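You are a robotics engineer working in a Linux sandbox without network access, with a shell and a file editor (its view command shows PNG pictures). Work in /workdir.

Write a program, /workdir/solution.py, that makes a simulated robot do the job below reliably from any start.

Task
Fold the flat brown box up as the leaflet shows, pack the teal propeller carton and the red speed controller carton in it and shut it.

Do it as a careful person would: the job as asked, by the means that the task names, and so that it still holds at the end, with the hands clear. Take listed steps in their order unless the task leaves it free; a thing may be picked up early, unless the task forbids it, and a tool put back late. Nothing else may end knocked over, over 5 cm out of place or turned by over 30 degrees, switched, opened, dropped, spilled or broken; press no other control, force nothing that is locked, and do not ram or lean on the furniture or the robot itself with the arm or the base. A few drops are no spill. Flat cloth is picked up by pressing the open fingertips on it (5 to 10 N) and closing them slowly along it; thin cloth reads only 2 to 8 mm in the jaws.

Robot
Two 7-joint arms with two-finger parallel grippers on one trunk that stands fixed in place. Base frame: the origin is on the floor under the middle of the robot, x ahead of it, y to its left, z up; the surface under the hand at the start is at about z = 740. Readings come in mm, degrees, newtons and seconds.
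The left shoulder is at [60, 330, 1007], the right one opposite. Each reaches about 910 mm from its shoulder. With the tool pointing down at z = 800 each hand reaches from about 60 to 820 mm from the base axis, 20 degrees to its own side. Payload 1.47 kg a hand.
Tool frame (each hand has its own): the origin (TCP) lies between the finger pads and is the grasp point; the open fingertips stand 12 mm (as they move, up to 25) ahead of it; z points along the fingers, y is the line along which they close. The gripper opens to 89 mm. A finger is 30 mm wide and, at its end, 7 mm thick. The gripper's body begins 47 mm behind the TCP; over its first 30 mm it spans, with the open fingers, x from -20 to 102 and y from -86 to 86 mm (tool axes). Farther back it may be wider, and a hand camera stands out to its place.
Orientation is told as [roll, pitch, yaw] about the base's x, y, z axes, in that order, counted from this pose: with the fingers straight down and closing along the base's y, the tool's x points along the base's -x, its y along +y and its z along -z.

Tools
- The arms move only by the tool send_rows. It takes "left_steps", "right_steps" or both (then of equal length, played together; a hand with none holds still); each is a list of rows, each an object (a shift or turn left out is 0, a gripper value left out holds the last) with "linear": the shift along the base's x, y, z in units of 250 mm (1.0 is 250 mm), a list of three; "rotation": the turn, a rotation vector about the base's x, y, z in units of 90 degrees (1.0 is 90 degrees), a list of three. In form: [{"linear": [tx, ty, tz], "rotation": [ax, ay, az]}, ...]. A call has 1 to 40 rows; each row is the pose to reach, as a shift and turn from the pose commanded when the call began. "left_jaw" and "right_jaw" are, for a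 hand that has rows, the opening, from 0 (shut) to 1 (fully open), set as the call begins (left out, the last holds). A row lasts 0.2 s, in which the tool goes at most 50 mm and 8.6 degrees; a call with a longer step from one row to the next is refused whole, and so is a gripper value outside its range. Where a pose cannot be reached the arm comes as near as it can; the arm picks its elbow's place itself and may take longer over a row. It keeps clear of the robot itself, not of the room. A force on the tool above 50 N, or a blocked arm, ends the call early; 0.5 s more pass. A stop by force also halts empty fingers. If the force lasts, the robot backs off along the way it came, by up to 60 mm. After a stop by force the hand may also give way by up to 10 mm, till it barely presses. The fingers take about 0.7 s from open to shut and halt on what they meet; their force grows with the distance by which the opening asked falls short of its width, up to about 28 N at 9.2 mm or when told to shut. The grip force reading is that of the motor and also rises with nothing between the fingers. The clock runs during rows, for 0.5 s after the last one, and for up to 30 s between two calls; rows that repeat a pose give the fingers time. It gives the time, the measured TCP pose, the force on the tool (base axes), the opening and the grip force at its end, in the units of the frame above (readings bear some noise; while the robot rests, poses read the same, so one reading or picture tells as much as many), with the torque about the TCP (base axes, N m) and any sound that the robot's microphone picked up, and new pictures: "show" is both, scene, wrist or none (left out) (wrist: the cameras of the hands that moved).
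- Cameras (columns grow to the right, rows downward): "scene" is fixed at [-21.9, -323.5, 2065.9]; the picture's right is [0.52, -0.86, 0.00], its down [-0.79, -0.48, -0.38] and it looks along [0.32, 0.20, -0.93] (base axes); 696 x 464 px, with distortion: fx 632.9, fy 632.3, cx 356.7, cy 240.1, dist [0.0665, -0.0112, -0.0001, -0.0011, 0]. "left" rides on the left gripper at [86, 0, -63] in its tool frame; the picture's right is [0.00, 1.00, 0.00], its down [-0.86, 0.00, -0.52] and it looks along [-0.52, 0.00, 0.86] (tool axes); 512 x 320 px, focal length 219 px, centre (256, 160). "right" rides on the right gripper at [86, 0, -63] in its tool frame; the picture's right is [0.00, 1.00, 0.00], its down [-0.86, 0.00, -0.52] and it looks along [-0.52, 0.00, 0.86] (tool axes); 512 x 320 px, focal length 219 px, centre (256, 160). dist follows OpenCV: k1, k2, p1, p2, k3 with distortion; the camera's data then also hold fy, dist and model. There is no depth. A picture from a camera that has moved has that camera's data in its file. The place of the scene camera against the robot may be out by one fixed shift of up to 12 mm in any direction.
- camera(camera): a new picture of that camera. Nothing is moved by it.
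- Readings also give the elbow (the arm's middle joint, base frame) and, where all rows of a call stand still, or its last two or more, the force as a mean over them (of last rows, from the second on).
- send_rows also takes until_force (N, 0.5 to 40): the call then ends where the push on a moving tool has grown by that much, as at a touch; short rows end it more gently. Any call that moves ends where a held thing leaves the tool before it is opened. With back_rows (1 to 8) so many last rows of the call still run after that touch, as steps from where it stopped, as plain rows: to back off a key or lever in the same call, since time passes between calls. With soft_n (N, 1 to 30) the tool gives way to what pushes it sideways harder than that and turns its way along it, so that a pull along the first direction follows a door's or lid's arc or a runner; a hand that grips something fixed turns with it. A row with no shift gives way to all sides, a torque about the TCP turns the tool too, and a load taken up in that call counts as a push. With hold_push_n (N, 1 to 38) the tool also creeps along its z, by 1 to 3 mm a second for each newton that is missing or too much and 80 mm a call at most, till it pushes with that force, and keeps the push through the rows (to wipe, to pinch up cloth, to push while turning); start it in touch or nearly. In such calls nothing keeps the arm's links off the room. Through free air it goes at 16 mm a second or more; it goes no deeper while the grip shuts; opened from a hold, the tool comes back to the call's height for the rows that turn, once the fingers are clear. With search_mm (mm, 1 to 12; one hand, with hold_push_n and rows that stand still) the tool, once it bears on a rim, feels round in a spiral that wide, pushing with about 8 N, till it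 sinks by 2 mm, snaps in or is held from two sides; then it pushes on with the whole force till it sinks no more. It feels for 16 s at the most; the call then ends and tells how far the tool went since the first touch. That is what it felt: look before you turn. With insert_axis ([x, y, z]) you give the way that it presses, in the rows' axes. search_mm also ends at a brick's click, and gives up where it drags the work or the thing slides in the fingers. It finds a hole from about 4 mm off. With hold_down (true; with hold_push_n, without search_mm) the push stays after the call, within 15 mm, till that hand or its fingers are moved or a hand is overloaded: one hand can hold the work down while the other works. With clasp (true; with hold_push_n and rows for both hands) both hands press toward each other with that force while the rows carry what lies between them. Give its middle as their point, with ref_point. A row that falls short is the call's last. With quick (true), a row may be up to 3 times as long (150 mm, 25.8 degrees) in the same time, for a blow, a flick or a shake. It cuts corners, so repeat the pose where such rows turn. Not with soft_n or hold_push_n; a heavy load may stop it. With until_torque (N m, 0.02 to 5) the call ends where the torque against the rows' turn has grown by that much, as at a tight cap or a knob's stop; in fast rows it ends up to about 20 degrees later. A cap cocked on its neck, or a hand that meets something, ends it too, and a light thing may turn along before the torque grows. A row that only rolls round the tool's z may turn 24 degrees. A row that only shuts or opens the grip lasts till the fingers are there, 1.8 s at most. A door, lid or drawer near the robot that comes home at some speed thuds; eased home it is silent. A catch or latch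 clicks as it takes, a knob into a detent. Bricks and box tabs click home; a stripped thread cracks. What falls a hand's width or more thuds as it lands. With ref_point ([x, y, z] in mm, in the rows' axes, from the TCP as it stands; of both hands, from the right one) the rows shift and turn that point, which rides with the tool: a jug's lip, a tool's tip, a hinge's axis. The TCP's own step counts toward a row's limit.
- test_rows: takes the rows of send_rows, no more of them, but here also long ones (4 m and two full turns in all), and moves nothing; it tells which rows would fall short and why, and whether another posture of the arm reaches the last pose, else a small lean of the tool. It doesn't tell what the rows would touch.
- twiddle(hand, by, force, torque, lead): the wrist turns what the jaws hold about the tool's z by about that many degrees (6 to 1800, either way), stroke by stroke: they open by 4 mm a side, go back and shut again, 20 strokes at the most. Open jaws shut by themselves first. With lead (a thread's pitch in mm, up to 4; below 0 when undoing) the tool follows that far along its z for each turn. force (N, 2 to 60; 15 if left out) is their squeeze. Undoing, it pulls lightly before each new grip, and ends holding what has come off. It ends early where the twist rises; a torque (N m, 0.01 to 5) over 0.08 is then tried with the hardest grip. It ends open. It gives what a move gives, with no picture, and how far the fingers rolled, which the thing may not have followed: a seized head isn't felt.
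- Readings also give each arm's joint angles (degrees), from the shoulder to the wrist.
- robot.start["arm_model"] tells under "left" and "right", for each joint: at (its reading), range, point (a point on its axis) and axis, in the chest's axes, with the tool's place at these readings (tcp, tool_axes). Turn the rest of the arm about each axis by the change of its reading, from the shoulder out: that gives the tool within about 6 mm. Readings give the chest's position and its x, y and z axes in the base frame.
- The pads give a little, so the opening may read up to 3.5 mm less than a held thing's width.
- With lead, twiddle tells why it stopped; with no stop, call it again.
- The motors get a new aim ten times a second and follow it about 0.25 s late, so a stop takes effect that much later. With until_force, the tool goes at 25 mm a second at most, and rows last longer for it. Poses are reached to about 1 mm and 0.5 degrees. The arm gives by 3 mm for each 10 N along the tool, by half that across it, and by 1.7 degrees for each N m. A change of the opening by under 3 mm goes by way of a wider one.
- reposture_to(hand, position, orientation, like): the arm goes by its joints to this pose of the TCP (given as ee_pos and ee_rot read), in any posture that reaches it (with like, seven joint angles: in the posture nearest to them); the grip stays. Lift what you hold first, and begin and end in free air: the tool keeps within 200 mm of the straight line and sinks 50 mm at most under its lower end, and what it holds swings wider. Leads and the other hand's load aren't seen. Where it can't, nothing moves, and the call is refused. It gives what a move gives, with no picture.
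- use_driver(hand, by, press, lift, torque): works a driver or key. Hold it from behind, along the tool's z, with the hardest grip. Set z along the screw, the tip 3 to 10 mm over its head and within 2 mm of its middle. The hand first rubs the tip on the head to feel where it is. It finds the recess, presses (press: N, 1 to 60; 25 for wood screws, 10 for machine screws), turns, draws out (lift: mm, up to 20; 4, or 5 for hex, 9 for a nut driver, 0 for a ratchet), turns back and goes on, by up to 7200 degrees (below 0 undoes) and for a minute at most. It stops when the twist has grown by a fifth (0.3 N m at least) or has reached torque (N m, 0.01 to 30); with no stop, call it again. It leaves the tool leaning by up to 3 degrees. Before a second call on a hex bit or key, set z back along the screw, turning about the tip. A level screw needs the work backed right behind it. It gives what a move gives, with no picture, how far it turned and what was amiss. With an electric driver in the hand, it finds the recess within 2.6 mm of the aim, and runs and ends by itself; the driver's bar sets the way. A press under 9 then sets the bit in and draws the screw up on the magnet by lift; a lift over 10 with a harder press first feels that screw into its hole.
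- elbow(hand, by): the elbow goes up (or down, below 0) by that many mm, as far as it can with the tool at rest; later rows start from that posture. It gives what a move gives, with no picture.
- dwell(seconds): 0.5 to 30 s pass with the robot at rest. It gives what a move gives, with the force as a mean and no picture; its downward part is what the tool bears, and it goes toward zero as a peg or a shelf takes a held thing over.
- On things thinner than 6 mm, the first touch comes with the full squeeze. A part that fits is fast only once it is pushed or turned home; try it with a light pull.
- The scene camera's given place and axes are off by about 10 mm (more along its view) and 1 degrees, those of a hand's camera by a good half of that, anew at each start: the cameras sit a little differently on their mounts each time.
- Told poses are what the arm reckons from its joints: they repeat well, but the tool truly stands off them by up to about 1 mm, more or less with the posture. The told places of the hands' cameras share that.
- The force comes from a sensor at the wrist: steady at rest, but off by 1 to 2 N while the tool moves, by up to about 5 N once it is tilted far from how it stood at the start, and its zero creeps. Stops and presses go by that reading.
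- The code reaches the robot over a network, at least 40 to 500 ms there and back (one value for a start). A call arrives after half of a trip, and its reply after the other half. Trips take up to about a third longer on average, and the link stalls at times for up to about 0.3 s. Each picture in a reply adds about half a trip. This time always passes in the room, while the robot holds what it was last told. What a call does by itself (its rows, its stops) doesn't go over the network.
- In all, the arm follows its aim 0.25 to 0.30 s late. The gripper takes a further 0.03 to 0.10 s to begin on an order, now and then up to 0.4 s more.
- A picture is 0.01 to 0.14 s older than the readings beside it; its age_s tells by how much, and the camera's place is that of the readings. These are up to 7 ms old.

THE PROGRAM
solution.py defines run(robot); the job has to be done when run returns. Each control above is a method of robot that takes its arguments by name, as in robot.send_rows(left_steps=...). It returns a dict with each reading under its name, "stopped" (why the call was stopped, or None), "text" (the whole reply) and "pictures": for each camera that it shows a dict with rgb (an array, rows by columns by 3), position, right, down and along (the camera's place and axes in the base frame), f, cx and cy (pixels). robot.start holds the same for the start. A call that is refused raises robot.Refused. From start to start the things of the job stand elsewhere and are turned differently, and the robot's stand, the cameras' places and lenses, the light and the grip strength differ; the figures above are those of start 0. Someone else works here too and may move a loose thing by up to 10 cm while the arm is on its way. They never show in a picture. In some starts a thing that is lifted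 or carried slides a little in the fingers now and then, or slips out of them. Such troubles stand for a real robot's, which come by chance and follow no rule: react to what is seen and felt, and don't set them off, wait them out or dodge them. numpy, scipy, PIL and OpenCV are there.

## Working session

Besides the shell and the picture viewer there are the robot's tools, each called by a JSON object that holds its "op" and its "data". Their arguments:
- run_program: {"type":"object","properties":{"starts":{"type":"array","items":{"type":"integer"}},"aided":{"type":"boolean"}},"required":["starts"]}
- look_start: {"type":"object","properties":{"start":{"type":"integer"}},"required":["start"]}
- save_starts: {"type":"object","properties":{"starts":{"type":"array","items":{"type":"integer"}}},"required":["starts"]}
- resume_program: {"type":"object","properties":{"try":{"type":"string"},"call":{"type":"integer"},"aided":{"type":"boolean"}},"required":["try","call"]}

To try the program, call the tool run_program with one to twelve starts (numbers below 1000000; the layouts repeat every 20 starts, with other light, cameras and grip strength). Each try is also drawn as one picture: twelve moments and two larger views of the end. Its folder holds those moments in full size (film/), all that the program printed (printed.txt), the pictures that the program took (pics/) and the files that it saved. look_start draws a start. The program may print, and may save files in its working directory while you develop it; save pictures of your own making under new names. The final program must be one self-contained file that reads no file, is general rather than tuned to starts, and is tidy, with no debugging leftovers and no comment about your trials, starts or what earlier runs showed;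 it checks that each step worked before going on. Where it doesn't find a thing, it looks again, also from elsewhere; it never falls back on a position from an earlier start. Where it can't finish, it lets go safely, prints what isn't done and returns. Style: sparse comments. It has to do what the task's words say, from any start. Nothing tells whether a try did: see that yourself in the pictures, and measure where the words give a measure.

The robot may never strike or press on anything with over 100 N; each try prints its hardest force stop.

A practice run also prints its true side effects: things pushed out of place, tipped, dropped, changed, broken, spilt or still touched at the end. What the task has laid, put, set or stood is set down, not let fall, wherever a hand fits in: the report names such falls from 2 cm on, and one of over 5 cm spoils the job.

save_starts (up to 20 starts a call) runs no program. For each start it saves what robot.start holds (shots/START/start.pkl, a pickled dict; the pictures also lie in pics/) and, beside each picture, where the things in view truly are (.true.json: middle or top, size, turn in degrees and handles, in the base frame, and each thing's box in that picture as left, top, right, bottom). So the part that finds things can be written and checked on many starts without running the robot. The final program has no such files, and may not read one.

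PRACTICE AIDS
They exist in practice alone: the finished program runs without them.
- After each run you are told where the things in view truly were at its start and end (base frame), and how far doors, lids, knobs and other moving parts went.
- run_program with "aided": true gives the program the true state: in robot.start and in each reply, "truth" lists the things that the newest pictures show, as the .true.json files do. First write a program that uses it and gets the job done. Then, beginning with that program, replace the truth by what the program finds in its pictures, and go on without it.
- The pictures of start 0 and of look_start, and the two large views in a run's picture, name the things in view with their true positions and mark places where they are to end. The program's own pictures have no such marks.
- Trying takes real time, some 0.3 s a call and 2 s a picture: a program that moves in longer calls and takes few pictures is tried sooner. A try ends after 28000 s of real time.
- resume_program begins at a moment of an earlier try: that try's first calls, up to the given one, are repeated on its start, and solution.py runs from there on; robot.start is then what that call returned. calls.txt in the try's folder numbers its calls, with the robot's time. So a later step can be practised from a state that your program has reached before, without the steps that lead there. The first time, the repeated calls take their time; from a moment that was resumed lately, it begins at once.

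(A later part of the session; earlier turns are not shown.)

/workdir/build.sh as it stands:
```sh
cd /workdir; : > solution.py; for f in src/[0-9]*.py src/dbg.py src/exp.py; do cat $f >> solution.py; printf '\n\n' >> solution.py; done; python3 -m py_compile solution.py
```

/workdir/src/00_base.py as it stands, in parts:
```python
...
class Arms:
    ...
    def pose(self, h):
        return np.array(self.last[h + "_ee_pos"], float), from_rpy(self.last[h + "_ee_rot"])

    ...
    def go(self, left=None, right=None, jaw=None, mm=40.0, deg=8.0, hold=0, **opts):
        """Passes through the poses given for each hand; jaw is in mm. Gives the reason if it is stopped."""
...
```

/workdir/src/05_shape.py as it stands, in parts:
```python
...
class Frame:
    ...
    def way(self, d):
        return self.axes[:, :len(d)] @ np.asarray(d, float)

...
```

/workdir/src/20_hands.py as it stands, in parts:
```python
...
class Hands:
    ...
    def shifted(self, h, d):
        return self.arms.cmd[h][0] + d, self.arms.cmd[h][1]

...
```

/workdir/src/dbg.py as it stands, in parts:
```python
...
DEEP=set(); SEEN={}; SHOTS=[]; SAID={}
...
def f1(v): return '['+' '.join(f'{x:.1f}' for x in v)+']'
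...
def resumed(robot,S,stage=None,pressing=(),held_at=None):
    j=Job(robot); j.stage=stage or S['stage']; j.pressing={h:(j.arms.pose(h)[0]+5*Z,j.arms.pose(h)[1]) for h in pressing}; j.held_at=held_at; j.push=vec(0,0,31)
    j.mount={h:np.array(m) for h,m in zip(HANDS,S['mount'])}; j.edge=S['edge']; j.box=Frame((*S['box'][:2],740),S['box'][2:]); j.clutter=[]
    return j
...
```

```bash
cd /workdir && sed -n 30,117p runs/066_start45/log.txt | cut -c1-190
```

```text
170s touch r 4.6  [0.3 15.6 4.6] F [-2.5 0.8 5.4]  box [1.7 -0.7] 0 
177s eased r 5  [0.8 14.8 3.3] F [-2.1 -0.3 31.8]  box [1.7 -1.7] 0 
177s hold r  [0.8 14.8 3.3] F [-2.1 -0.3 31.8]  box [1.7 -1.7] 0 
   see 19 l flat [512.5 147.8 -0.1] 29.5 [15.2 11.0] err [-0.4 1.2 -0.1]
184s bench l 0.1  [124.4 -10.2 2.2] F [-0.5 0.1 2.7]  H [-2.3 1.1 33.4] [-0.8 28.2 24.1] box [0.5 -1.2] 0 
187s preload l -9.7 13.0 1  [113.3 -11.1 6.9] F [13.2 1.1 0.3] sL=6 H [-3.2 1.4 34.0] [-1.2 28.0 24.1] box [0.5 -1.2] 0 
189s arc l 6 12.2  [112.4 -11.1 11.5] F [12.5 1.2 -0.6] sL=11 H [-3.3 1.4 34.1] [-1.5 28.2 24.1] box [-0.5 -1.2] 0 
191s arc l 15 11.1  [109.9 -11.4 19.7] F [11.6 0.9 0.0] sL=21 H [-3.4 1.4 34.3] [-1.6 28.1 24.1] box [-0.5 -1.2] 0 
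193s arc l 30 10.3  [103.7 -11.2 30.9] F [10.4 0.8 2.4] sL=36 H [-3.3 1.3 34.2] [-1.7 28.1 24.1] box [-0.5 -1.2] 0 
195s arc l 52 8.8  [91.0 -11.0 43.6] F [7.6 -0.2 4.9] sL=58 H [-3.1 1.2 34.0] [-1.7 28.1 24.1] box [-0.5 -1.2] 0 
   see 20 l flat [511.2 148.5 0.3] 27.2 [14.5 8.4] err [-0.9 0.5 0.0]
214s swept l 15.6  [26.9 -30.6 17.8] F [5.6 -3.0 14.0] sL=160 efL=-76 ebL=-76 H [-4.0 2.0 34.7] [-0.7 28.6 24.1] box [0.8 -0.5] 0 
217s back l  [105.6 -30.9 82.2] F [0.5 0.1 0.2] sL=88 efL=-38 ebL=-38 H [-3.6 1.4 33.9] [-0.6 28.6 24.1] box [0.8 -0.5] 0 
223s bench l -1.2  [-124.5 -10.4 0.0] F [-1.1 1.3 2.0]  H [-4.1 2.1 34.6] [-0.6 28.6 24.1] box [0.8 -0.5] 0 
227s preload l -13.1 12.9 2  [-111.5 -10.9 0.1] F [-13.0 0.5 2.7]  H [-1.6 -0.2 32.7] [0.8 28.4 24.3] box [1.8 -0.5] 0 
230s arc l 6 1.8  [-102.4 -10.7 6.3] F [-2.1 -0.3 -1.4] sR=4 H [-0.1 -0.6 4.0] [2.8 28.4 25.6] box [12.8 -0.4] -1 
233s arc l 15 -0.4  [-97.9 -10.0 14.1] F [0.2 0.0 -0.5] sR=1 H [-0.4 -0.1 4.6] [2.6 28.5 25.5] box [13.8 -0.4] 0 
235s arc l 30 -0.3  [-90.5 -10.1 23.7] F [0.1 0.2 -0.2]  H [-0.2 -0.1 4.6] [2.6 28.5 25.5] box [12.8 -0.4] 0 
236s arc l 52 -0.2  [-78.9 -10.2 34.8] F [0.1 0.0 -0.1]  H [-0.4 -0.0 4.6] [2.6 28.5 25.5] box [12.8 -0.4] 0 
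   see 21 l one side [521.8 147.5 -0.4] 29.3 [13.0 14.0] err [-1.2 0.5 -0.1]
258s touch r 4.6  [1.1 15.3 4.7] F [-2.0 0.3 5.2]  box [1.2 -1.5] 0 
264s eased r 4  [2.0 14.2 3.4] F [-3.3 0.6 30.3]  box [2.2 -2.5] 0 
264s hold r  [2.0 14.2 3.4] F [-3.3 0.6 30.3]  box [2.2 -2.5] 0 
   see 22 l one side [523.4 148.6 -0.5] 24.8 [11.8 8.0] err [-0.5 1.4 -0.1]
272s bench l -1.2  [-124.3 -10.0 -0.2] F [-0.3 -0.3 2.6]  H [-3.3 0.4 30.2] [0.0 28.2 24.2] box [0.6 -1.4] 0 
276s preload l -12.9 14.2 2  [-112.0 -10.6 -0.2] F [-14.1 -0.7 4.0]  H [-0.2 -1.1 28.9] [0.8 28.5 24.4] box [1.6 -0.4] -1 
280s arc l 6 0.3  [-102.9 -10.0 8.0] F [-0.2 0.3 0.1]  H [-0.4 -0.2 4.2] [3.6 28.4 25.8] box [11.6 -0.5] -1 
282s arc l 15 0.3  [-99.0 -9.9 14.7] F [-0.1 0.0 0.0]  H [-0.3 -0.2 4.2] [3.5 28.4 25.8] box [11.6 -0.5] -1 
284s arc l 30 0.1  [-92.1 -9.4 24.7] F [-0.1 0.2 -0.5]  H [-0.5 -0.2 4.2] [3.5 28.4 25.8] box [11.6 -0.5] -1 
286s arc l 52 0.2  [-80.5 -10.0 35.3] F [-0.1 0.2 -0.3]  H [-0.4 -0.2 4.2] [3.5 28.3 25.8] box [11.6 -0.5] -1 
   see 23 l one side [532.0 147.6 -0.9] 30.1 [13.1 15.1] err [-1.1 0.4 -0.0]
309s touch r 4.6  [2.5 15.9 4.6] F [-2.4 1.3 5.4]  box [1.0 -0.4] 0 
315s eased r 4  [3.3 15.0 3.2] F [-3.5 1.6 31.1]  box [2.0 -1.4] 0 
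315s hold r  [3.3 15.0 3.2] F [-3.5 1.6 31.1]  box [2.0 -1.4] 0 
   see 24 l one side [532.9 148.2 -0.9] 26.2 [12.1 9.6] err [-0.8 0.8 -0.0]
323s bench l -1.2  [-123.8 -9.1 -0.3] F [-0.9 1.7 2.6]  H [-3.2 1.2 31.0] [1.9 28.4 24.1] box [1.1 -0.8] 0 
328s preload l -17.8 16.1 2  [-108.1 -10.4 -0.1] F [-16.3 -1.0 5.1]  H [0.6 -0.1 29.2] [4.2 29.1 24.3] box [6.1 -0.9] 0 
331s arc l 6 2.5  [-98.5 -9.7 6.8] F [-2.9 -0.5 -1.9] sR=8 H [0.4 -0.1 3.9] [8.3 29.6 26.0] box [16.1 0.9] -1 
334s arc l 15 2.6  [-95.0 -10.6 12.7] F [-3.7 -0.4 -3.0] sR=11 H [1.1 -0.0 5.5] [8.9 29.5 27.2] box [19.1 0.9] -1 1
336s arc l 30 2.4  [-88.9 -10.3 21.7] F [-5.0 -0.6 -3.4] sR=19 H [2.0 -0.0 6.4] [10.0 29.5 28.2] box [23.1 0.8] -1 2
338s arc l 52 -0.4  [-76.8 -9.9 32.9] F [-3.2 -0.6 -2.7] sR=38 H [1.2 -0.1 5.2] [9.0 29.5 27.3] box [28.1 1.7] -2 1
   see 25 l one side [559.2 144.8 -2.7] 28.9 [12.9 12.3] err [-0.5 1.2 -0.1]
   see 26 l one side [558.8 144.4 -2.5] 30.4 [12.5 12.3] err [-1.2 1.7 0.0]
363s touch r 4.7  [1.2 14.5 4.8] F [-1.7 -0.1 4.4] sR=14 box [2.1 -1.7] 0 
370s eased r 5  [2.4 13.5 3.4] F [-1.9 1.2 31.7]  box [3.1 -2.7] 0 
370s hold r  [2.4 13.5 3.4] F [-1.9 1.2 31.7]  box [3.1 -2.7] 0 
   see 27 l one side [560.5 146.4 -2.5] 25.7 [13.2 6.9] err [-0.9 0.7 -0.1]
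377s bench l 0.5  [-123.1 -9.1 2.7] F [-0.5 -0.5 2.7] sR=10 H [-1.7 1.1 31.5] [0.3 28.5 24.2] box [1.5 -0.7] 0 
382s preload l -13.2 19.3 3  [-114.9 -9.0 1.9] F [-19.5 1.5 3.5]  H [-1.4 0.6 31.0] [0.3 28.5 24.2] box [1.5 -0.7] 0 
  ! 384s pry [] stopped in row 5 (right hand): the force on the tool passed its limit at 50 N (the readings are from after the stop); the commanded pose is now the measured one
392s eased r 6  [2.9 15.6 2.7] F [-1.9 -0.0 30.6] sR=16 box [5.4 -1.8] 0 
   see 28 l one side [565.4 147.0 -3.4] 22.6 [12.9 6.3] err [-0.9 1.0 -0.1]
406s swept l 17.5  [-30.2 -29.6 22.8] F [-11.5 -1.9 13.6] sR=151 efR=-40 ebR=-40 H [-0.7 -0.6 29.9] [-2.3 30.3 23.4] box [1.5 -1.1] 0 
410s back l  [-106.9 -29.8 81.7] F [0.1 0.2 0.2] sR=79 efR=-24 ebR=-24 H [-0.9 -0.4 30.1] [-2.2 30.3 23.4] box [1.5 -1.1] 0 
   see 29 l sides [565.9 147.3 -3.5] 23.1 [12.7 6.5] err [-0.8 0.8 -0.1]
420s ear1 l  [74.1 -107.2 14.6] F [1.1 -0.2 0.3] sL=92 efL=48 H [-0.4 -1.6 30.0] [-2.7 30.7 23.4] box [1.0 -0.8] 1 
428s ear l 9.7  [82.2 -40.8 78.7] F [-0.5 0.0 -0.3] sL=86 efL=94 H [-0.4 -2.0 29.8] [-2.8 30.8 23.4] box [1.0 -0.8] 1 
   see 30 l sides [565.8 147.1 -3.5] 21.1 [12.3 6.3] err [-0.6 1.0 -0.2]
438s ear1 l  [-74.3 -106.7 15.2] F [-1.4 -0.5 -0.1] sR=91 efR=47 H [-0.8 -1.7 30.0] [-2.9 30.6 23.4] box [1.1 -1.0] 1 
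446s ear l 9.7  [-83.4 -40.4 80.4] F [-0.4 0.3 0.1] sR=79 efR=94 H [-0.8 -1.6 30.1] [-2.9 30.6 23.4] box [1.2 -0.0] 1 
   see 31 r sides [563.5 146.0 -3.4] 24.6 [11.0 12.1] err [-1.0 0.0 -0.2]
462s touch l 4.0  [1.4 -15.5 4.0] F [-2.6 -0.2 5.6]  box [0.6 1.0] 0 
466s eased l 3  [1.8 -15.4 2.7] F [-2.7 -0.4 31.7]  box [1.6 0.9] 0 
466s hold l  [1.8 -15.4 2.7] F [-2.7 -0.4 31.7]  box [1.6 0.9] 0 
   see 32 r sides [564.3 145.7 -3.3] 26.3 [12.7 11.2] err [-0.6 -0.7 -0.0]
   see 33 r sides [564.3 145.8 -3.3] 26.8 [12.7 11.5] err [-0.5 -0.7 0.0]
  ! 474s ear ['right hand out of reach, approached as far as the arm can: row 6 (row 6: the arm is stretched; short by 22.0 mm and 0.0 degrees)'] 
  ! 475s ear ['right hand out of reach, approached as far as the arm can: row 1 (row 1: the arm is stretched; short by 28.0 mm and 0.0 degrees)'] 
475s fly r [29.5, 71.4, 6.6, 25.0, -6.4, 83.8, 125.7] [692.45733388  50.85773617 780.45863987]  [118.3 99.1 80.2] F [-0.0 -0.1 0.1]  H [-2.7 -0.3 30.8] [0.8 -27.9 23.8] box [0.8 0.7] 0 
Stopped: the right hand did not get to its place. Not done: turn the ears in, raise and lock the front wall, raise the back wall, fold the lid's wings and flap, pack the cartons, shut the li
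Traceback (most recent call last):
  File "solution.py", line 1420, in run
    step()
    ~~~~^^
  File "solution.py", line 1148, in ears
    if self.ear(h, s):
       ~~~~~~~~^^^^^^
  File "solution.py", line 1129, in ear
    self.fly(h, at(47, 14), 0)
    ~~~~~~~~^^^^^^^^^^^^^^^^^^
  File "solution.py", line 630, in fly
    raise Unfinished(f"the {h} hand did not get to its place")
<run_path>.Unfinished: the right hand did not get to its place

  ! 482s give_up ['right hand out of reach, approached as far as the arm can: row 1 (row 1: the arm is stretched; short by 5.0 mm and 0.0 degrees)'] 
edge 420.1382369591831 [(58, '[382.5 -200.0]', '[512.5 335.0]')]
{'ear': 648, 'give_up': 649}{'view': -348, 'pick': -353, 'make_room': -396, 'set_down': -411}
```

```bash
cd /workdir && sed -n 130,216p runs/066_start43/log.txt | cut -c1-190; ls runs/066_start44; sed -n 1,3p runs/066_start44/calls.txt | cut -c1-400
```

```text
602s wedge l -68.6 3  [2.8 -55.3 13.1] F [-4.6 17.0 17.2] top=62 in=118 H [0.6 -2.6 27.9] [1.0 51.6 23.7] box [-1.6 0.7] 0 
603s wedge l -70.2 0  [3.2 -55.2 12.6] F [-7.4 18.7 21.4] top=66 in=114 H [0.8 -3.0 27.4] [1.0 51.5 23.7] box [-1.6 -0.3] 0 
604s wedge l -71.4 -2  [3.2 -55.4 12.1] F [-8.7 20.1 24.8] top=71 in=109 H [1.2 -3.4 27.3] [1.0 51.4 23.7] box [-1.6 -0.3] 0 
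605s wedge l -72.2 -4  [3.4 -55.5 11.7] F [-8.8 21.1 26.9] sL=89 sR=89 top=75 in=105 H [1.4 -3.8 27.1] [1.0 51.2 23.7] box [-1.6 -0.3] 0 
606s wedge l -72.7 -6  [3.7 -55.9 10.9] F [-11.3 20.7 30.9] top=81 in=99 H [1.6 -4.5 26.9] [1.0 51.1 23.7] box [-1.6 -0.3] 0 
610s rolled l ['click', 'click']  [0.0 -40.1 120.0] F [0.4 0.2 -1.1] top=79 H [0.5 -3.0 27.9] [1.0 50.9 23.9] box [-1.6 -0.3] 0 
   see 41 r tray [505.0 186.9 -2.2] 28.3 [14.5 11.5] err [0.3 0.0 -0.1]
624s touch l 4.9  [1.2 30.3 4.9] F [-2.8 -0.9 6.8]  box [0.0 -0.1] 0 
629s eased l 3  [2.1 30.3 3.8] F [-1.5 1.0 29.9]  box [0.0 -0.1] 0 
629s hold l  [2.1 30.3 3.8] F [-1.5 1.0 29.9]  box [0.0 -0.1] 0 
   see 42 r tray [505.8 187.0 -2.2] 29.7 [15.5 10.8] err [0.6 -0.1 -0.0]
638s bench r 0.4  [0.7 296.3 2.6] F [-2.0 1.4 5.5]  H [-1.6 1.0 29.6] [1.0 17.9 24.8] box [-0.8 0.1] 0 
641s preload r -9.3 12.9 1  [1.2 288.1 2.5] F [-1.5 13.1 3.3]  H [-1.4 0.4 29.5] [1.1 17.7 24.8] box [-0.8 0.1] 0 
643s arc r 6 12.3  [1.2 287.8 5.2] F [-0.3 12.5 0.0]  H [-1.3 -0.9 30.1] [1.1 17.3 25.0] box [-0.9 -0.9] 0 
644s arc r 15 13.3  [1.3 286.9 10.7] F [-0.7 13.8 0.2] flap=2 H [-1.5 -1.3 29.7] [1.2 16.8 25.0] box [-0.9 -0.9] 0 
646s arc r 30 14.3  [1.5 284.1 19.5] F [-0.8 16.0 1.0] lid=2 flap=12 H [-1.6 -3.0 30.1] [1.3 15.8 24.9] box [0.1 -2.0] 0 
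648s arc r 55 12.3  [1.4 269.5 34.9] F [-2.7 10.5 7.6] lid=-0 flap=53 H [-1.3 -3.2 29.7] [1.3 15.4 25.0] box [0.1 -3.0] 0 
   see 43 r tray [506.2 189.6 -2.1] 28.2 [15.1 9.1] err [0.2 -0.6 -0.1]
664s flap r 2.8  [2.1 275.7 15.3] F [1.2 2.0 1.5] flap=65 H [-0.8 -2.5 29.4] [1.2 18.1 25.0] box [-0.2 -0.4] 0 
670s swing r  [1.4 77.1 208.7] F [2.3 1.4 -11.7] bw=86 lid=5 flap=-1 H [-1.5 -1.5 30.5] [0.8 18.9 24.9] box [-0.2 0.6] 0 
677s swing r  [3.0 277.4 20.3] F [-3.6 5.0 0.7] bw=2 lid=-1 flap=64 H [0.2 -0.3 29.0] [1.6 19.6 25.1] box [-0.1 1.6] 0 
682s left r  [0.6 292.4 134.8] F [-0.6 -0.2 -0.3] bw=7 flap=30 H [0.5 -0.3 29.0] [1.7 19.5 25.1] box [-0.1 1.6] 0 
   see 44 r open [506.7 183.7 -2.1] 17.0 [7.4 5.0] err [-0.2 4.3 -0.3]
697s touch l 5.1  [0.7 158.1 5.1] F [-2.6 -1.8 6.2]  box [-1.9 -3.2] 0 8
704s eased l 5  [1.1 158.4 4.1] F [-0.4 -0.4 30.6]  box [-1.9 -3.2] 0 8
704s hold l  [1.1 158.4 4.1] F [-0.4 -0.4 30.6]  box [-1.9 -3.2] 0 8
   see 45 r lid [505.4 188.7 -1.8] 15.5 [7.9 5.1] err [0.2 -1.7 -0.0]
712s bench r 0.4  [111.3 198.4 2.5] F [-0.9 1.1 2.8]  H [-0.6 -0.6 30.3] [1.5 150.8 25.0] box [-0.3 1.8] 0 8
715s preload r -10.7 13.0 1  [100.6 198.7 5.9] F [12.8 -3.0 -0.2] wL=6 H [-0.9 -0.6 30.9] [1.4 150.9 24.9] box [-0.3 1.8] 0 8
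716s arc r 6 12.1  [99.7 198.5 10.3] F [12.1 -2.5 -0.9] wL=12 H [-1.0 -0.5 30.9] [1.4 150.9 24.9] box [-0.3 1.8] 0 8
718s arc r 15 11.7  [97.3 199.2 17.1] F [11.9 -2.3 0.0] wL=21 H [-1.5 -0.5 31.5] [1.2 151.1 24.8] box [-0.3 2.8] 0 8
720s arc r 30 9.9  [92.1 199.1 26.6] F [9.5 -0.8 3.0] wL=37 H [-1.5 -0.8 31.4] [1.1 151.1 24.8] box [-0.3 2.8] 0 8
722s arc r 52 9.3  [81.8 199.3 36.4] F [7.9 0.7 5.5] wL=57 H [-1.5 -0.6 30.8] [1.1 151.1 24.8] box [-0.3 2.8] 0 8
   see 46 r lid [506.8 188.5 -2.3] 13.3 [6.9 4.9] err [0.7 -2.5 -0.2]
737s swept r 4.4  [28.2 215.7 9.3] F [-0.0 1.7 4.3] wL=172 H [-1.0 -0.1 30.9] [0.9 150.9 24.8] box [-1.7 2.6] 0 8
741s back r  [94.3 215.3 74.1] F [-0.5 0.6 0.1] wL=92 H [-0.9 -0.3 30.7] [0.9 150.9 24.8] box [-1.7 2.6] 0 8
747s bench r -1.2  [-110.7 198.2 -0.4] F [0.5 -0.2 1.6]  H [-0.8 -0.6 30.9] [0.9 150.9 24.8] box [-1.7 2.6] 0 8
751s preload r -6.0 14.5 2  [-108.4 197.5 -0.6] F [-15.1 0.4 3.8]  H [-0.6 -0.1 30.3] [0.9 150.9 24.8] box [-1.7 2.6] 0 8
753s arc r 6 11.8  [-108.6 197.4 -0.4] F [-13.2 -3.1 -7.0]  H [-0.9 -0.4 30.8] [0.9 150.9 24.8] box [-1.7 2.6] 0 8
755s arc r 15 -0.1  [-94.1 198.0 12.4] F [-0.5 -0.3 -0.4]  H [-0.7 -0.4 30.9] [0.9 150.9 24.8] box [-1.7 2.6] 0 8
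756s arc r 30 -0.2  [-88.4 198.1 19.8] F [-0.5 -0.5 -0.6]  H [-1.1 -0.5 31.1] [0.9 150.9 24.8] box [-1.7 2.6] 0 8
758s arc r 52 -0.1  [-78.1 198.4 29.3] F [-0.4 -0.3 -0.3]  H [-0.8 -0.4 31.1] [0.9 150.9 24.8] box [-1.7 2.6] 0 8
   see 47 r one wing [506.0 188.2 -2.0] 13.2 [6.0 5.2] err [0.7 -2.2 0.1]
774s swept r 0.4  [-27.5 214.5 10.2] F [-0.7 -0.2 -0.3]  H [-1.0 -0.1 30.9] [1.1 150.5 24.8] box [-0.9 2.2] 0 8
778s back r  [-94.7 214.7 74.0] F [-0.6 -0.2 -0.5]  H [-1.0 -0.2 30.8] [1.1 150.5 24.8] box [-0.9 2.2] 0 8
784s bench r -1.2  [-111.7 197.7 -0.1] F [-0.9 0.5 2.8]  H [-0.6 -0.1 30.6] [1.1 150.5 24.8] box [-0.9 2.2] 0 8
788s preload r -6.0 15.2 1  [-108.6 197.4 -0.3] F [-15.6 1.0 3.5]  H [-0.4 -0.1 29.9] [1.1 150.5 24.8] box [-0.9 2.2] 0 8
789s arc r 6 12.4  [-108.8 197.4 -0.3] F [-13.6 -2.5 -7.3]  H [-0.5 -0.1 30.5] [1.1 150.5 24.8] box [-0.9 2.2] 0 8
791s arc r 15 -0.2  [-94.7 197.5 12.3] F [-0.2 -0.1 -0.5]  H [-0.9 -0.4 30.6] [1.2 150.5 24.8] box [-0.9 2.2] 0 8
793s arc r 30 -0.1  [-88.2 198.4 19.9] F [-0.4 -0.1 -0.6]  H [-0.8 -0.3 30.8] [1.2 150.5 24.8] box [-0.9 2.2] 0 8
795s arc r 52 -0.1  [-79.0 197.7 28.5] F [-0.4 0.0 -0.6]  H [-0.8 -0.4 30.8] [1.2 150.5 24.8] box [-0.9 2.2] 0 8
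   see 48 r one wing [506.0 188.3 -2.0] 12.9 [6.0 4.4] err [0.8 -2.3 0.1]
809s swept r 0.2  [-28.3 214.8 9.2] F [-0.5 -0.2 -0.4]  H [-0.8 -0.4 30.6] [1.2 150.6 24.8] box [0.1 2.3] 0 8
812s back r  [-94.2 214.7 73.0] F [-0.3 -0.1 -0.2]  H [-0.5 -0.4 30.5] [1.2 150.6 24.8] box [0.1 2.3] 0 8
819s bench r -1.2  [-111.3 198.0 -0.4] F [-1.0 0.9 3.2]  H [-0.5 -0.2 30.5] [1.2 150.6 24.8] box [0.1 2.3] 0 8
824s preload r -7.4 15.6 3  [-108.4 197.2 -0.3] F [-16.0 1.7 2.3]  H [-0.3 0.0 29.9] [1.2 150.6 24.9] box [0.1 2.3] 0 8
826s arc r 6 14.3  [-108.6 197.2 -0.2] F [-15.4 -2.4 -6.5]  H [-0.3 -0.2 30.2] [1.2 150.6 24.8] box [0.1 2.3] 0 8
828s arc r 15 0.0  [-93.2 197.7 13.2] F [-0.4 -0.3 -0.3]  H [-0.7 -0.4 30.5] [1.2 150.6 24.8] box [0.1 2.3] 0 8
829s arc r 30 0.0  [-86.7 197.6 20.8] F [-0.4 -0.2 -0.3]  H [-0.7 -0.6 30.5] [1.3 150.6 24.8] box [0.1 2.3] 0 8
831s arc r 52 -0.2  [-77.4 197.7 29.1] F [-0.4 -0.1 -0.5]  H [-0.8 -0.5 30.6] [1.3 150.6 24.8] box [0.1 2.3] 0 8
   see 49 r one wing [506.5 187.8 -2.1] 13.1 [6.1 5.2] err [1.0 -1.8 0.0]
843s swept r 0.5  [-29.0 214.7 10.0] F [-0.4 0.0 -0.3]  H [-0.6 -0.5 30.5] [1.0 150.3 24.8] box [-0.5 1.8] 0 8
847s back r  [-95.6 215.4 73.3] F [-0.4 -0.1 -0.5]  H [-0.3 -0.3 29.9] [1.0 150.3 24.8] box [-0.5 1.8] 0 8
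851s bench r -1.2  [-111.4 197.3 -0.2] F [-1.4 0.7 2.2]  H [-0.4 -0.7 30.3] [1.0 150.3 24.8] box [-0.5 1.8] 0 8
857s preload r -9.2 20.0 3  [-108.3 196.7 -0.6] F [-20.4 1.5 4.6]  H [0.4 -0.3 29.8] [1.0 150.3 24.9] box [-0.5 1.8] 0 8
858s arc r 6 16.5  [-108.6 196.8 -0.5] F [-17.8 -3.4 -8.8]  H [0.1 -0.3 30.2] [1.0 150.2 24.8] box [-0.5 1.8] 0 8
860s arc r 15 13.5  [-107.8 197.2 1.1] F [-18.5 -6.2 -16.3]  H [0.5 -0.4 30.2] [1.0 150.2 24.8] box [-0.5 1.8] 0 8
862s arc r 30 -0.1  [-84.6 198.0 20.4] F [-0.4 -0.2 -0.6]  H [-0.1 -0.5 30.3] [1.0 150.2 24.8] box [-0.5 1.8] 0 8
864s arc r 52 0.2  [-76.1 197.7 28.3] F [-0.7 -0.1 -0.4]  H [-0.1 -0.5 30.2] [1.0 150.3 24.8] box [-0.5 1.8] 0 8
   see 50 r one wing [506.8 188.1 -2.1] 13.0 [5.9 4.6] err [0.9 -2.1 -0.1]
876s swept r 0.2  [-29.2 214.3 9.7] F [-0.3 0.0 -0.3]  H [-0.3 -0.4 30.1] [0.8 150.5 24.8] box [-0.7 2.1] 0 8
880s back r  [-95.7 215.0 73.5] F [-0.4 0.0 -0.6]  H [-0.0 -0.2 29.8] [0.8 150.5 24.8] box [-0.7 2.1] 0 8
Stopped: a lid wing could not be folded up. Not done: fold the lid's wings and flap, pack the cartons, shut the lid.
Traceback (most recent call last):
  File "solution.py", line 1420, in run
    step()
    ~~~~^^
  File "solution.py", line 1261, in lid
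    self.fold(h, "a lid wing", (s * WING, 198), (s * WING, 215), (s, 0), WING_DEPTH, (0, 1), 172, 1.5)
    ~~~~~~~~~^^^^^^^^^^^^^^^^^^^^^^^^^^^^^^^^^^^^^^^^^^^^^^^^^^^^^^^^^^^^^^^^^^^^^^^^^^^^^^^^^^^^^^^^^
  File "solution.py", line 1117, in fold
    raise Unfinished(f"{what} could not be folded up")
<run_path>.Unfinished: a lid wing could not be folded up

edge 371.31536822795465 [(58, '[385.2 -85.0]', '[520.2 435.0]')]
{'stand_by': 645, 'ear': 639}{}
calls.txt
film
film.png
log.txt
pics
printed.txt
shots.pkl
solution.py
1 3.9 s reposture_to
2 8.3 s reposture_to
3 9.5 s send_rows
```

```bash
cd /workdir && awk '$2>170 && $2<186' runs/066_start44/calls.txt; awk '$2>220 && $2<236' runs/066_start45/calls.txt; awk '$2>876 && $2<890' runs/066_start41/calls.txt; cat tmp/state.py; python3 tmp/state.py 066_start44 17;  python3 tmp/state.py 066_start45 20; sed -n 45,85p runs/066_start43/log.txt | cut -c1-170
```

```text
116 170.4 s send_rows
117 172.8 s send_rows
118 174.4 s send_rows
119 175.6 s send_rows
120 177.3 s send_rows
121 178.4 s send_rows
122 180.1 s send_rows
123 181.3 s send_rows
124 182.6 s send_rows
125 183.6 s send_rows
126 185.2 s send_rows
147 221.5 s send_rows
148 222.7 s send_rows
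149 224.4 s send_rows
150 226.2 s send_rows
151 227.2 s send_rows
152 228.7 s send_rows
153 230.3 s send_rows
154 232.6 s send_rows
155 234.6 s send_rows
539 879.8 s send_rows
540 880.0 s camera
541 883.6 s send_rows
542 884.7 s send_rows
543 888.7 s send_rows
import sys,re; sys.path.insert(0,'/workdir')
from tools import *
d,i=sys.argv[1],int(sys.argv[2]); S=shots(d); m={}
for sh in S[:i+1]: m[sh['hand']]=sh['mount'].round(2).tolist()
for sh in S[::-1]:
    if not any(m.get(sh['hand'],[0])): m[sh['hand']]=sh['mount'].round(2).tolist()
g=S[i]['guess']; edge=float(re.search(r'\nedge (\S+)',open(f'/workdir/runs/{d}/log.txt').read()).group(1))
print(dict(mount=[m['left'],m['right']],edge=edge,stage=S[i]['stage'],box=[*g[0][:2].round(1).tolist(),*g[1][:2].round(4).tolist()]))
{'mount': [[5.44, -6.72, -11.01, -0.15, -0.12, -0.23], [1.67, -2.61, 7.25, -0.0, 0.32, -0.47]], 'edge': 267.34554285152313, 'stage': 'flat', 'box': [366.5, 96.9, -0.0042, 1.0]}
{'mount': [[-2.35, -1.08, -4.0, 0.05, 0.31, -0.17], [5.97, -4.6, -3.8, -0.21, -0.52, 0.1]], 'edge': 420.1382369591831, 'stage': 'flat', 'box': [512.5, 147.8, -0.0011, -1.0]}
232s bench l 1.4  [124.2 -9.4 3.6] F [0.2 -0.0 3.4]  H [-1.3 0.2 29.7] [0.1 28.6 23.7] box [-1.6 0.6] 0 
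236s preload l -10.5 12.1 1  [112.1 -9.8 7.5] F [12.1 1.1 -0.7] sL=5 H [-1.8 0.4 29.9] [0.0 28.6 23.7] box [-2.6 0.6] 0 
237s arc l 6 11.8  [110.9 -10.0 12.9] F [11.9 1.0 -0.9] sL=11 H [-2.2 0.6 30.2] [-0.2 28.5 23.7] box [-2.6 0.6] 0 
239s arc l 15 10.9  [108.6 -10.2 20.5] F [11.3 0.5 -0.4] sL=20 H [-2.3 0.7 30.1] [-0.6 28.4 23.5] box [-2.6 0.6] 0 
241s arc l 30 9.8  [102.3 -10.3 32.2] F [10.1 -0.3 1.9] sL=36 H [-2.2 0.5 30.3] [-0.7 28.4 23.5] box [-2.6 0.6] 0 
243s arc l 52 8.5  [89.8 -10.2 44.4] F [7.9 -0.9 4.4] sL=57 H [-2.3 0.6 30.0] [-0.7 28.4 23.5] box [-2.6 0.6] 0 
   see 25 l flat [466.6 192.5 0.1] 25.6 [13.2 7.7] err [1.3 -0.5 0.1]
263s swept l 14.1  [27.6 -30.1 17.7] F [5.5 -1.6 13.4] sL=160 efL=-74 ebL=-74 H [-2.2 0.3 29.8] [0.3 28.3 23.5] box [-1.6 0.5] 0 
266s back l  [105.2 -30.4 81.6] F [-0.0 0.7 -0.7] sL=86 efL=-35 ebL=-35 H [-2.3 0.3 29.9] [0.3 28.3 23.5] box [-1.6 0.5] 0 
272s bench l -1.2  [-124.3 -9.8 0.6] F [-0.4 -0.8 3.3]  H [-2.0 0.3 29.6] [0.3 28.3 23.5] box [-1.6 0.5] 0 
276s preload l -10.7 13.0 2  [-113.9 -10.6 -0.2] F [-12.8 1.8 3.0]  H [-0.3 -1.0 28.6] [1.6 28.4 23.4] box [-0.6 0.5] 0 
279s arc l 6 2.6  [-105.7 -10.9 6.5] F [-2.6 0.2 -2.4] sR=7 H [1.1 -0.2 2.6] [4.3 28.5 25.6] box [8.4 1.6] -1 
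282s arc l 15 3.1  [-101.9 -11.0 12.2] F [-3.7 -0.0 -3.4] sR=10 H [2.0 0.0 4.3] [5.3 28.5 26.8] box [11.4 1.6] -1 1
284s arc l 30 3.0  [-96.8 -10.9 22.2] F [-4.9 -0.4 -3.6] sR=17 H [3.3 0.3 5.7] [6.9 28.8 28.4] box [14.4 1.6] -1 2
286s arc l 52 0.9  [-83.8 -10.7 33.3] F [-4.0 0.1 -3.0] sR=37 H [2.1 -0.1 4.2] [5.5 28.5 26.9] box [20.4 2.6] -1 1
   see 26 l one side [488.1 189.3 -0.9] 25.9 [12.2 10.1] err [1.5 -0.3 0.1]
307s touch r 4.3  [0.8 15.5 4.4] F [-1.7 0.8 3.3] sR=14 box [-2.1 -0.7] 0 
314s eased r 5  [2.3 14.2 2.8] F [-2.2 2.0 31.2]  box [-1.1 -1.7] 0 
314s hold r  [2.3 14.2 2.8] F [-2.2 2.0 31.2]  box [-1.1 -1.7] 0 
   see 27 l one side [489.1 190.8 -0.9] 24.2 [11.5 6.7] err [1.6 0.1 0.0]
322s bench l -0.4  [-123.8 -10.1 1.8] F [-0.6 -1.5 3.1] sR=6 H [-2.0 1.6 30.9] [1.0 28.5 23.6] box [-1.1 -0.1] 0 
327s preload l -13.4 13.3 2  [-111.2 -10.5 1.5] F [-13.3 1.3 3.9] sR=10 H [0.6 -0.6 29.3] [2.5 28.5 23.9] box [-0.1 -0.2] 0 
330s arc l 6 2.6  [-102.8 -10.1 7.5] F [-2.7 0.8 -1.6] sR=18 H [1.0 -0.4 2.9] [5.0 28.6 25.3] box [8.9 0.7] -1 
333s arc l 15 1.1  [-97.3 -10.0 15.1] F [-1.6 0.3 -2.2] sR=26 H [0.9 -0.3 3.2] [5.0 28.7 25.3] box [11.9 1.6] -1 
335s arc l 30 0.8  [-91.5 -10.8 24.0] F [-2.6 0.6 -3.4] sR=34 H [1.3 -0.5 4.3] [5.2 28.7 26.4] box [13.9 1.6] -1 1
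337s arc l 52 -0.1  [-79.8 -10.3 34.4] F [-3.0 0.4 -3.0] sR=50 H [2.0 -0.2 4.0] [5.7 28.6 26.3] box [15.9 1.6] -1 1
   see 28 l one side [504.9 188.9 -2.0] 26.6 [11.0 10.6] err [1.2 -0.9 0.1]
359s touch r 4.1  [0.9 15.0 4.1] F [-2.1 1.3 4.0] sR=22 box [-0.9 -0.1] 0 
367s eased r 5  [2.0 14.1 3.0] F [-2.5 2.0 31.8]  box [0.1 -0.1] 0 
367s hold r  [2.0 14.1 3.0] F [-2.5 2.0 31.8]  box [0.1 -0.1] 0 
   see 29 l one side [506.1 189.5 -1.9] 23.8 [12.8 7.1] err [1.3 -0.6 0.2]
374s bench l -0.3  [-122.5 -9.4 1.9] F [-0.0 -0.8 4.2] sR=7 H [-2.6 2.0 31.5] [0.4 27.5 23.8] box [-1.1 -0.4] 0 
380s preload l -10.1 16.1 3  [-115.3 -9.5 1.5] F [-15.5 3.1 3.2] sR=11 H [-2.0 1.5 30.9] [0.4 27.5 23.8] box [-1.1 -0.4] 0 
382s arc l 6 8.9  [-110.2 -9.7 8.3] F [-8.1 0.8 2.0] sR=20 H [-1.6 1.2 31.1] [0.7 27.4 23.9] box [-1.1 -0.4] 0 
384s arc l 15 11.4  [-106.9 -9.8 15.1] F [-10.2 0.3 3.2] sR=29 H [-1.1 0.9 30.5] [0.9 27.4 23.9] box [-0.1 -0.5] 0 
386s arc l 30 11.7  [-98.7 -10.0 26.2] F [-9.9 0.2 4.6] sR=45 H [-0.8 0.5 30.4] [1.1 27.3 23.9] box [-0.1 -0.5] 0 
388s arc l 52 2.4  [-84.9 -9.9 35.5] F [-3.7 1.8 -1.0] sR=66 H [-0.8 0.8 30.7] [1.2 27.3 23.9] box [-0.1 -0.5] 0 
   see 30 l one side [507.5 189.9 -2.0] 24.6 [12.3 7.7] err [1.0 0.0 0.2]
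406s swept l 16.8  [-29.1 -29.5 17.9] F [-11.2 -0.9 13.4] sR=160 efR=-76 ebR=-76 H [0.0 0.1 30.0] [0.3 27.9 23.9] box [-1.5 -0.0] 0 
409s back l  [-106.6 -29.9 81.5] F [0.3 0.7 -0.8] sR=89 efR=-38 ebR=-38 H [-0.4 0.4 30.2] [0.3 27.9 23.9] box [-1.5 -0.0] 0 
   see 31 l sides [508.3 190.0 -2.2] 22.4 [12.8 6.1] err [1.6 -0.1 0.2]
```

```bash
cd /workdir && cat > src/exp.py <<'E'
@quiet
def run(robot):
    S={'mount': [[5.44, -6.72, -11.01, -0.15, -0.12, -0.23], [1.67, -2.61, 7.25, -0.0, 0.32, -0.47]], 'edge': 267.34554285152313, 'stage': 'flat', 'box': [366.5, 96.9, -0.0042, 1.0]}
    j=resumed(robot,S,pressing=['right'],held_at=-16)
    j.arms.cmd['left']=(j.arms.pose('left')[0],j.arms.pose('left')[1])
    DEEP.add('s')
    print(robot.start['text'])
    for k in range(14):
        j.arms.go(left=j.shifted('left',j.box.way((1.5,0,0))),mm=4,hold=1)
        j.log('s','left',f1(j.arms.last['right_wrist_torque']))
        if j.arms.last['stopped']: print(j.arms.last['text'][:600]); break
    for c in ('left','right','scene'): cv2.imwrite(c+'.png',robot.camera(camera=c)['pictures'][c]['rgb'][...,::-1])
E
bash build.sh
```

```text
(no output)
```

{"op": "resume_program", "data": {"try": "066_start44", "call": 119, "aided": true}}

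```text
start 44: the program ran to its end; ended at 194 s after 31 calls; force stops 0; side effects: spares box is still touched; spares box left side is still touched; picture: runs/067_start44/film.png
truly, at the start (base frame, mm): flat brown box middle [411.0, 163.0, 741.0], turned 7.0 degrees; teal propeller carton middle [511.0, -212.0, 750.0], turned -48.0 degrees; flat brown box inside top [411.0, 165.0, 743.0], turned 7.0 degrees; red speed controller carton middle [391.0, -289.0, 750.0], turned 107.0 degrees; flat brown box front wall middle [423.0, 63.0, 741.0], turned to -0.0 degrees (shut 90.0, open 0.0); flat brown box right side middle [522.0, 176.0, 741.0], turned to 0.0 degrees (shut 90.0, open 0.0); flat brown box wall top middle [426.0, 35.0, 741.0], turned to -0.0 degrees (shut 90.0, open 0.0); flat brown box right front ear middle [533.0, 74.0, 741.0], turned to -0.0 degrees (shut 90.0, open 0.0); flat brown box back wall middle [400.0, 264.0, 741.0], turned to -0.0 degrees (shut 90.0, open 0.0); flat brown box inner wall middle [429.0, 8.0, 741.0], turned to -0.0 degrees (shut 90.0, open 0.0); flat brown box left side middle [301.0, 150.0, 741.0], turned to 0.0 degrees (shut 90.0, open 0.0); flat brown box right back ear middle [510.0, 276.0, 741.0], turned to 0.0 degrees (shut 90.0, open 0.0); flat brown box left front ear middle [313.0, 49.0, 741.0], turned to -0.0 degrees (shut 90.0, open 0.0); flat brown box left back ear middle [289.0, 251.0, 741.0], turned to 0.0 degrees (shut 90.0, open 0.0); flat brown box lid middle [389.0, 359.0, 741.0], turned to 0.0 degrees (shut 90.0, open 0.0); flat brown box right lid wing middle [488.0, 374.0, 741.0], turned to 0.0 degrees (shut 90.0, open 0.0)
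truly, at the end (base frame, mm): flat brown box middle [370.0, 95.0, 741.0], turned 0.0 degrees; flat brown box inside top [370.0, 97.0, 743.0], turned 0.0 degrees; flat brown box left side middle [259.0, 94.0, 741.0], turned to -0.7 degrees (shut 90.0, open 0.0); flat brown box front wall middle [370.0, -6.0, 742.0], turned to 0.1 degrees (shut 90.0, open 0.0); flat brown box left back ear middle [258.0, 195.0, 742.0], turned to 0.7 degrees (shut 90.0, open 0.0); flat brown box right side middle [458.0, 95.0, 766.0], turned to 86.0 degrees (shut 90.0, open 0.0); flat brown box left front ear middle [259.0, -8.0, 742.0], turned to 0.7 degrees (shut 90.0, open 0.0); flat brown box back wall middle [369.0, 196.0, 741.0], turned to 0.0 degrees (shut 90.0, open 0.0); flat brown box right front ear middle [476.0, -1.0, 765.0], turned to -36.4 degrees (shut 90.0, open 0.0); flat brown box right back ear middle [474.0, 191.0, 765.0], turned to -36.4 degrees (shut 90.0, open 0.0); flat brown box left lid wing middle [268.0, 295.0, 742.0], turned to 0.0 degrees (shut 90.0, open 0.0); flat brown box lid middle [369.0, 292.0, 742.0], turned to -0.0 degrees (shut 90.0, open 0.0); flat brown box right lid wing middle [469.0, 296.0, 742.0], turned to 0.0 degrees (shut 90.0, open 0.0); flat brown box lid flap middle [368.0, 384.0, 742.0], turned to -0.1 degrees (shut 90.0, open 0.0); box leaflet middle [758.0, -14.0, 873.0], turned -74.0 degrees
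truly, parts that move: flat brown box front wall turns from 90 (shut) to 0 (open) degrees: -0 at the start, -0 to 0.1 on the way, 0.1 at the end; flat brown box right side turns from 90 (shut) to 0 (open) degrees: 0 at the start, -0.1 to 160.4 on the way, 86 at the end; flat brown box wall top turns from 90 (shut) to 0 (open) degrees: -0 at the start, -0 to -0 on the way, -0 at the end; flat brown box right front ear turns from 90 (shut) to 0 (open) degrees: -0 at the start, -76.2 to -0 on the way, -36.4 at the end; flat brown box back wall turns from 90 (shut) to 0 (open) degrees: -0 at the start, -0 to 0.1 on the way, 0 at the end; flat brown box inner wall turns from 90 (shut) to 0 (open) degrees: -0 at the start, -0 to -0 on the way, -0 at the end; flat brown box left side turns from 90 (shut) to 0 (open) degrees: 0 at the start, -0.8 to 0.2 on the way, -0.7 at the end; flat brown box right back ear turns from 90 (shut) to 0 (open) degrees: 0 at the start, -76.2 to 0 on the way, -36.4 at the end
```

```bash
cd /workdir && d=$(ls -d runs/* | tail -1); echo $d; cut -c1-260 $d/log.txt
```

```text
runs/067_start44
t: 175.6
left_ee_pos: [239.4, 105.7, 763.6]
left_ee_rot: [7.1, 0.0, -89.2]
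left_wrist_force: [-0.4, 2.5, 4.8]
left_mean force: [-0.48, 2.5, 4.91]
left_wrist_torque: [-0.01, -0.12, 0.01]
left_width: 40.6
left_gripper_force: 0.5
left_joint angles: [6.4, -11.8, 54.3, 169.2, 13.3, 14.8, 138.3]
left_elbow: [25.1, 291.0, 1300.0]
right_ee_pos: [364.7, 69.0, 764.2]
right_ee_rot: [-31.0, 0.9, -179.6]
right_wrist_force: [-2.5, -0.5, 30.6]
right_mean force: [-2.34, -0.33, 30.65]
right_wrist_torque: [0.27, 0.18, 0.0]
right_width: 0.0
right_gripper_force: 22.4
right_joint angles: [0.9, 31.5, 50.0, 138.3, 33.6, -2.4, 7.2]
right_elbow: [241.1, -287.0, 1239.0]
left joints allow a turn about the tool's z of: [340.0, -40.0]
chest position: [-0.3, -0.1, 1006.9]
chest axes: [[1.0, 0.0, 0.0005], [0.0, 1.0, 0.0001], [-0.0005, -0.0001, 1.0]]
177s s l [0.2 0.2 0.0]  [-122.8 9.4 -0.5] F [-0.5 1.5 4.7] sR=86 efR=-36 ebR=-36 H [-2.4 -0.2 30.7] [-1.9 -27.9 24.2] box [0.5 -1.9] 1 
178s s l [0.3 0.2 0.0]  [-121.0 9.3 -1.0] F [-0.3 2.6 4.8]  H [-2.5 -0.5 30.8] [-1.9 -27.9 24.2] box [0.5 -1.9] 1 
179s s l [0.2 0.2 0.0]  [-120.4 9.4 -1.0] F [-0.8 1.3 3.3]  H [-2.5 -0.4 30.8] [-1.9 -27.9 24.2] box [0.5 -1.9] 1 
180s s l [0.2 0.2 0.0]  [-119.1 9.4 -1.4] F [-1.0 1.4 2.8]  H [-2.3 -0.2 30.5] [-1.9 -27.9 24.2] box [0.5 -1.9] 1 
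182s s l [0.2 0.2 0.0]  [-117.4 9.4 -1.9] F [-1.2 1.4 2.3]  H [-2.4 0.0 30.5] [-1.9 -27.9 24.2] box [0.5 -1.9] 1 
183s s l [0.2 0.2 0.0]  [-115.6 9.0 -1.5] F [-1.6 -0.1 2.4]  H [-2.4 -0.3 30.8] [-1.9 -27.9 24.2] box [0.5 -1.9] 1 
184s s l [0.2 0.2 0.0]  [-115.4 9.0 -1.6] F [-2.3 -0.4 3.1]  H [-2.3 -0.2 30.6] [-1.9 -27.9 24.2] box [0.5 -1.9] 1 
185s s l [0.2 0.2 0.0]  [-114.9 8.9 -1.6] F [-5.7 -1.1 2.5]  H [-2.0 -0.2 30.5] [-1.9 -27.9 24.2] box [0.5 -1.9] 1 
186s s l [0.2 0.2 0.0]  [-114.6 8.9 -1.9] F [-8.3 -0.8 3.7]  H [-1.9 -0.1 30.5] [-1.8 -27.9 24.2] box [0.5 -1.9] 1 
188s s l [0.3 0.2 0.0]  [-114.1 9.2 -2.5] F [-11.9 -0.2 6.7]  H [-1.7 -0.1 30.2] [-1.8 -27.9 24.3] box [0.5 -1.9] 1 
189s s l [0.2 0.2 0.0]  [-113.8 9.2 -2.6] F [-13.0 -0.0 7.6]  H [-1.8 0.1 30.6] [-1.7 -27.9 24.3] box [0.5 -1.9] 1 
190s s l [0.2 0.2 0.0]  [-113.1 9.3 -2.7] F [-15.0 -0.4 7.7]  H [-0.9 0.3 30.0] [-1.2 -27.8 24.2] box [1.5 -1.9] 1 
192s s l [0.3 0.1 -0.1]  [-112.0 9.8 -2.4] F [-16.6 -0.0 9.2]  H [0.3 0.6 29.1] [-0.4 -27.9 24.3] box [2.5 -1.9] 0 
193s s l [0.3 0.1 -0.1]  [-111.2 9.8 -2.5] F [-18.0 0.6 10.3]  H [0.9 0.9 28.7] [0.4 -27.8 24.2] box [3.5 -1.9] 0 
{}{}
```

```bash
cd /workdir && cat > src/exp.py <<'E'
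@quiet
def run(robot):
    print(robot.start['text']); print(robot.start.get('stopped'))
    for c in ('left','right','scene'): cv2.imwrite(c+'.png',robot.camera(camera=c)['pictures'][c]['rgb'][...,::-1])
E
bash build.sh
```

```text
(no output)
```

{"op": "resume_program", "data": {"try": "066_start44", "call": 121, "aided": false}}

```text
start 44: the program ran to its end; ended at 179 s after 3 calls; force stops 1, the hardest at 50 N; side effects: spares box is still touched; spares box left side is still touched; picture: runs/068_start44/film.png
truly, at the start (base frame, mm): flat brown box middle [411.0, 163.0, 741.0], turned 7.0 degrees; teal propeller carton middle [511.0, -212.0, 750.0], turned -48.0 degrees; flat brown box inside top [411.0, 165.0, 743.0], turned 7.0 degrees; red speed controller carton middle [391.0, -289.0, 750.0], turned 107.0 degrees; flat brown box front wall middle [423.0, 63.0, 741.0], turned to -0.0 degrees (shut 90.0, open 0.0); flat brown box right side middle [522.0, 176.0, 741.0], turned to 0.0 degrees (shut 90.0, open 0.0); flat brown box wall top middle [426.0, 35.0, 741.0], turned to -0.0 degrees (shut 90.0, open 0.0); flat brown box right front ear middle [533.0, 74.0, 741.0], turned to -0.0 degrees (shut 90.0, open 0.0); flat brown box back wall middle [400.0, 264.0, 741.0], turned to -0.0 degrees (shut 90.0, open 0.0); flat brown box inner wall middle [429.0, 8.0, 741.0], turned to -0.0 degrees (shut 90.0, open 0.0); flat brown box left side middle [301.0, 150.0, 741.0], turned to 0.0 degrees (shut 90.0, open 0.0); flat brown box right back ear middle [510.0, 276.0, 741.0], turned to 0.0 degrees (shut 90.0, open 0.0); flat brown box left front ear middle [313.0, 49.0, 741.0], turned to -0.0 degrees (shut 90.0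, open 0.0); flat brown box left back ear middle [289.0, 251.0, 741.0], turned to 0.0 degrees (shut 90.0, open 0.0); flat brown box lid middle [389.0, 359.0, 741.0], turned to 0.0 degrees (shut 90.0, open 0.0); flat brown box right lid wing middle [488.0, 374.0, 741.0], turned to 0.0 degrees (shut 90.0, open 0.0)
truly, at the end (base frame, mm): flat brown box middle [370.0, 95.0, 741.0], turned 1.0 degrees; flat brown box inside top [370.0, 96.0, 743.0], turned 1.0 degrees; flat brown box left side middle [259.0, 94.0, 742.0], turned to 1.7 degrees (shut 90.0, open 0.0); flat brown box front wall middle [371.0, -7.0, 742.0], turned to 0.0 degrees (shut 90.0, open 0.0); flat brown box left back ear middle [258.0, 194.0, 742.0], turned to 0.2 degrees (shut 90.0, open 0.0); flat brown box right side middle [458.0, 95.0, 766.0], turned to 85.9 degrees (shut 90.0, open 0.0); flat brown box wall top middle [371.0, -34.0, 742.0], turned to -0.0 degrees (shut 90.0, open 0.0); flat brown box left front ear middle [260.0, -9.0, 742.0], turned to 0.1 degrees (shut 90.0, open 0.0); flat brown box back wall middle [369.0, 196.0, 742.0], turned to 0.1 degrees (shut 90.0, open 0.0); flat brown box right front ear middle [477.0, -1.0, 765.0], turned to -36.4 degrees (shut 90.0, open 0.0); flat brown box inner wall middle [372.0, -62.0, 742.0], turned to -0.0 degrees (shut 90.0, open 0.0); flat brown box right back ear middle [474.0, 191.0, 765.0], turned to -36.4 degrees (shut 90.0, open 0.0); flat brown box left lid wing middle [268.0, 294.0, 742.0], turned to 0.0 degrees (shut 90.0, open 0.0); flat brown box lid middle [368.0, 292.0, 742.0], turned to -0.1 degrees (shut 90.0, open 0.0); flat brown box right lid wing middle [469.0, 296.0, 742.0], turned to 0.0 degrees (shut 90.0, open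 0.0); flat brown box lid flap middle [368.0, 383.0, 742.0], turned to -0.1 degrees (shut 90.0, open 0.0)
truly, parts that move: flat brown box front wall turns from 90 (shut) to 0 (open) degrees: -0 at the start, -0 to -0 on the way, 0 at the end; flat brown box right side turns from 90 (shut) to 0 (open) degrees: 0 at the start, 0 to 86.1 on the way, 85.9 at the end; flat brown box wall top turns from 90 (shut) to 0 (open) degrees: -0 at the start, -0 to -0 on the way, -0 at the end; flat brown box right front ear turns from 90 (shut) to 0 (open) degrees: -0 at the start, -36.4 to -0 on the way, -36.4 at the end; flat brown box back wall turns from 90 (shut) to 0 (open) degrees: -0 at the start, -0 to 0.1 on the way, 0.1 at the end; flat brown box inner wall turns from 90 (shut) to 0 (open) degrees: -0 at the start, -0 to -0 on the way, -0 at the end; flat brown box left side turns from 90 (shut) to 0 (open) degrees: 0 at the start, -0.1 to 1.7 on the way, 1.7 at the end; flat brown box right back ear turns from 90 (shut) to 0 (open) degrees: 0 at the start, -36.4 to 0 on the way, -36.4 at the end
```

```bash
cd /workdir && d=$(ls -d runs/* | tail -1); echo $d; cut -c1-460 $d/log.txt; python3 -c "
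from PIL import Image
a=Image.new('RGB',(1208,640))
a.paste(Image.open('$d/left.png'),(0,0));a.paste(Image.open('$d/right.png'),(0,320));a.paste(Image.open('$d/scene.png'),(512,0));a.save('tmp/a.png')"
```

```text
runs/068_start44
t: 178.4
left_ee_pos: [251.7, 105.3, 764.3]
left_ee_rot: [6.5, 0.2, -89.6]
left_wrist_force: [0.2, 1.2, 2.5]
left_wrist_torque: [0.0, -0.08, -0.01]
left_width: 40.6
left_gripper_force: 1.3
left_joint angles: [2.8, -10.2, 54.2, 167.5, 10.3, 15.4, 137.4]
left_elbow: [36.0, 289.1, 1300.9]
right_ee_pos: [366.1, 68.6, 765.8]
right_ee_rot: [-31.2, 1.0, -179.8]
right_wrist_force: [-0.7, -1.2, 5.4]
right_wrist_torque: [0.0, -0.02, -0.02]
right_width: 0.0
right_gripper_force: 0.1
right_joint angles: [0.3, 31.4, 50.6, 138.4, 33.7, -2.6, 7.2]
right_elbow: [241.2, -287.9, 1240.0]
left joints allow a turn about the tool's z of: [330.0, -50.0]
chest position: [-0.0, -0.1, 1006.9]
chest axes: [[1.0, 0.0, 0.0001], [0.0, 1.0, 0.0001], [-0.0001, -0.0001, 1.0]]
stops so far: 1, the hardest at 50 N
stopped in row 2 (right hand): the force on the tool passed its limit at 50 N (the readings are from after the stop); the commanded pose is now the measured one
stopped in row 2 (right hand): the force on the tool passed its limit at 50 N (the readings are from after the stop); the commanded pose is now the measured one
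{}{}
```

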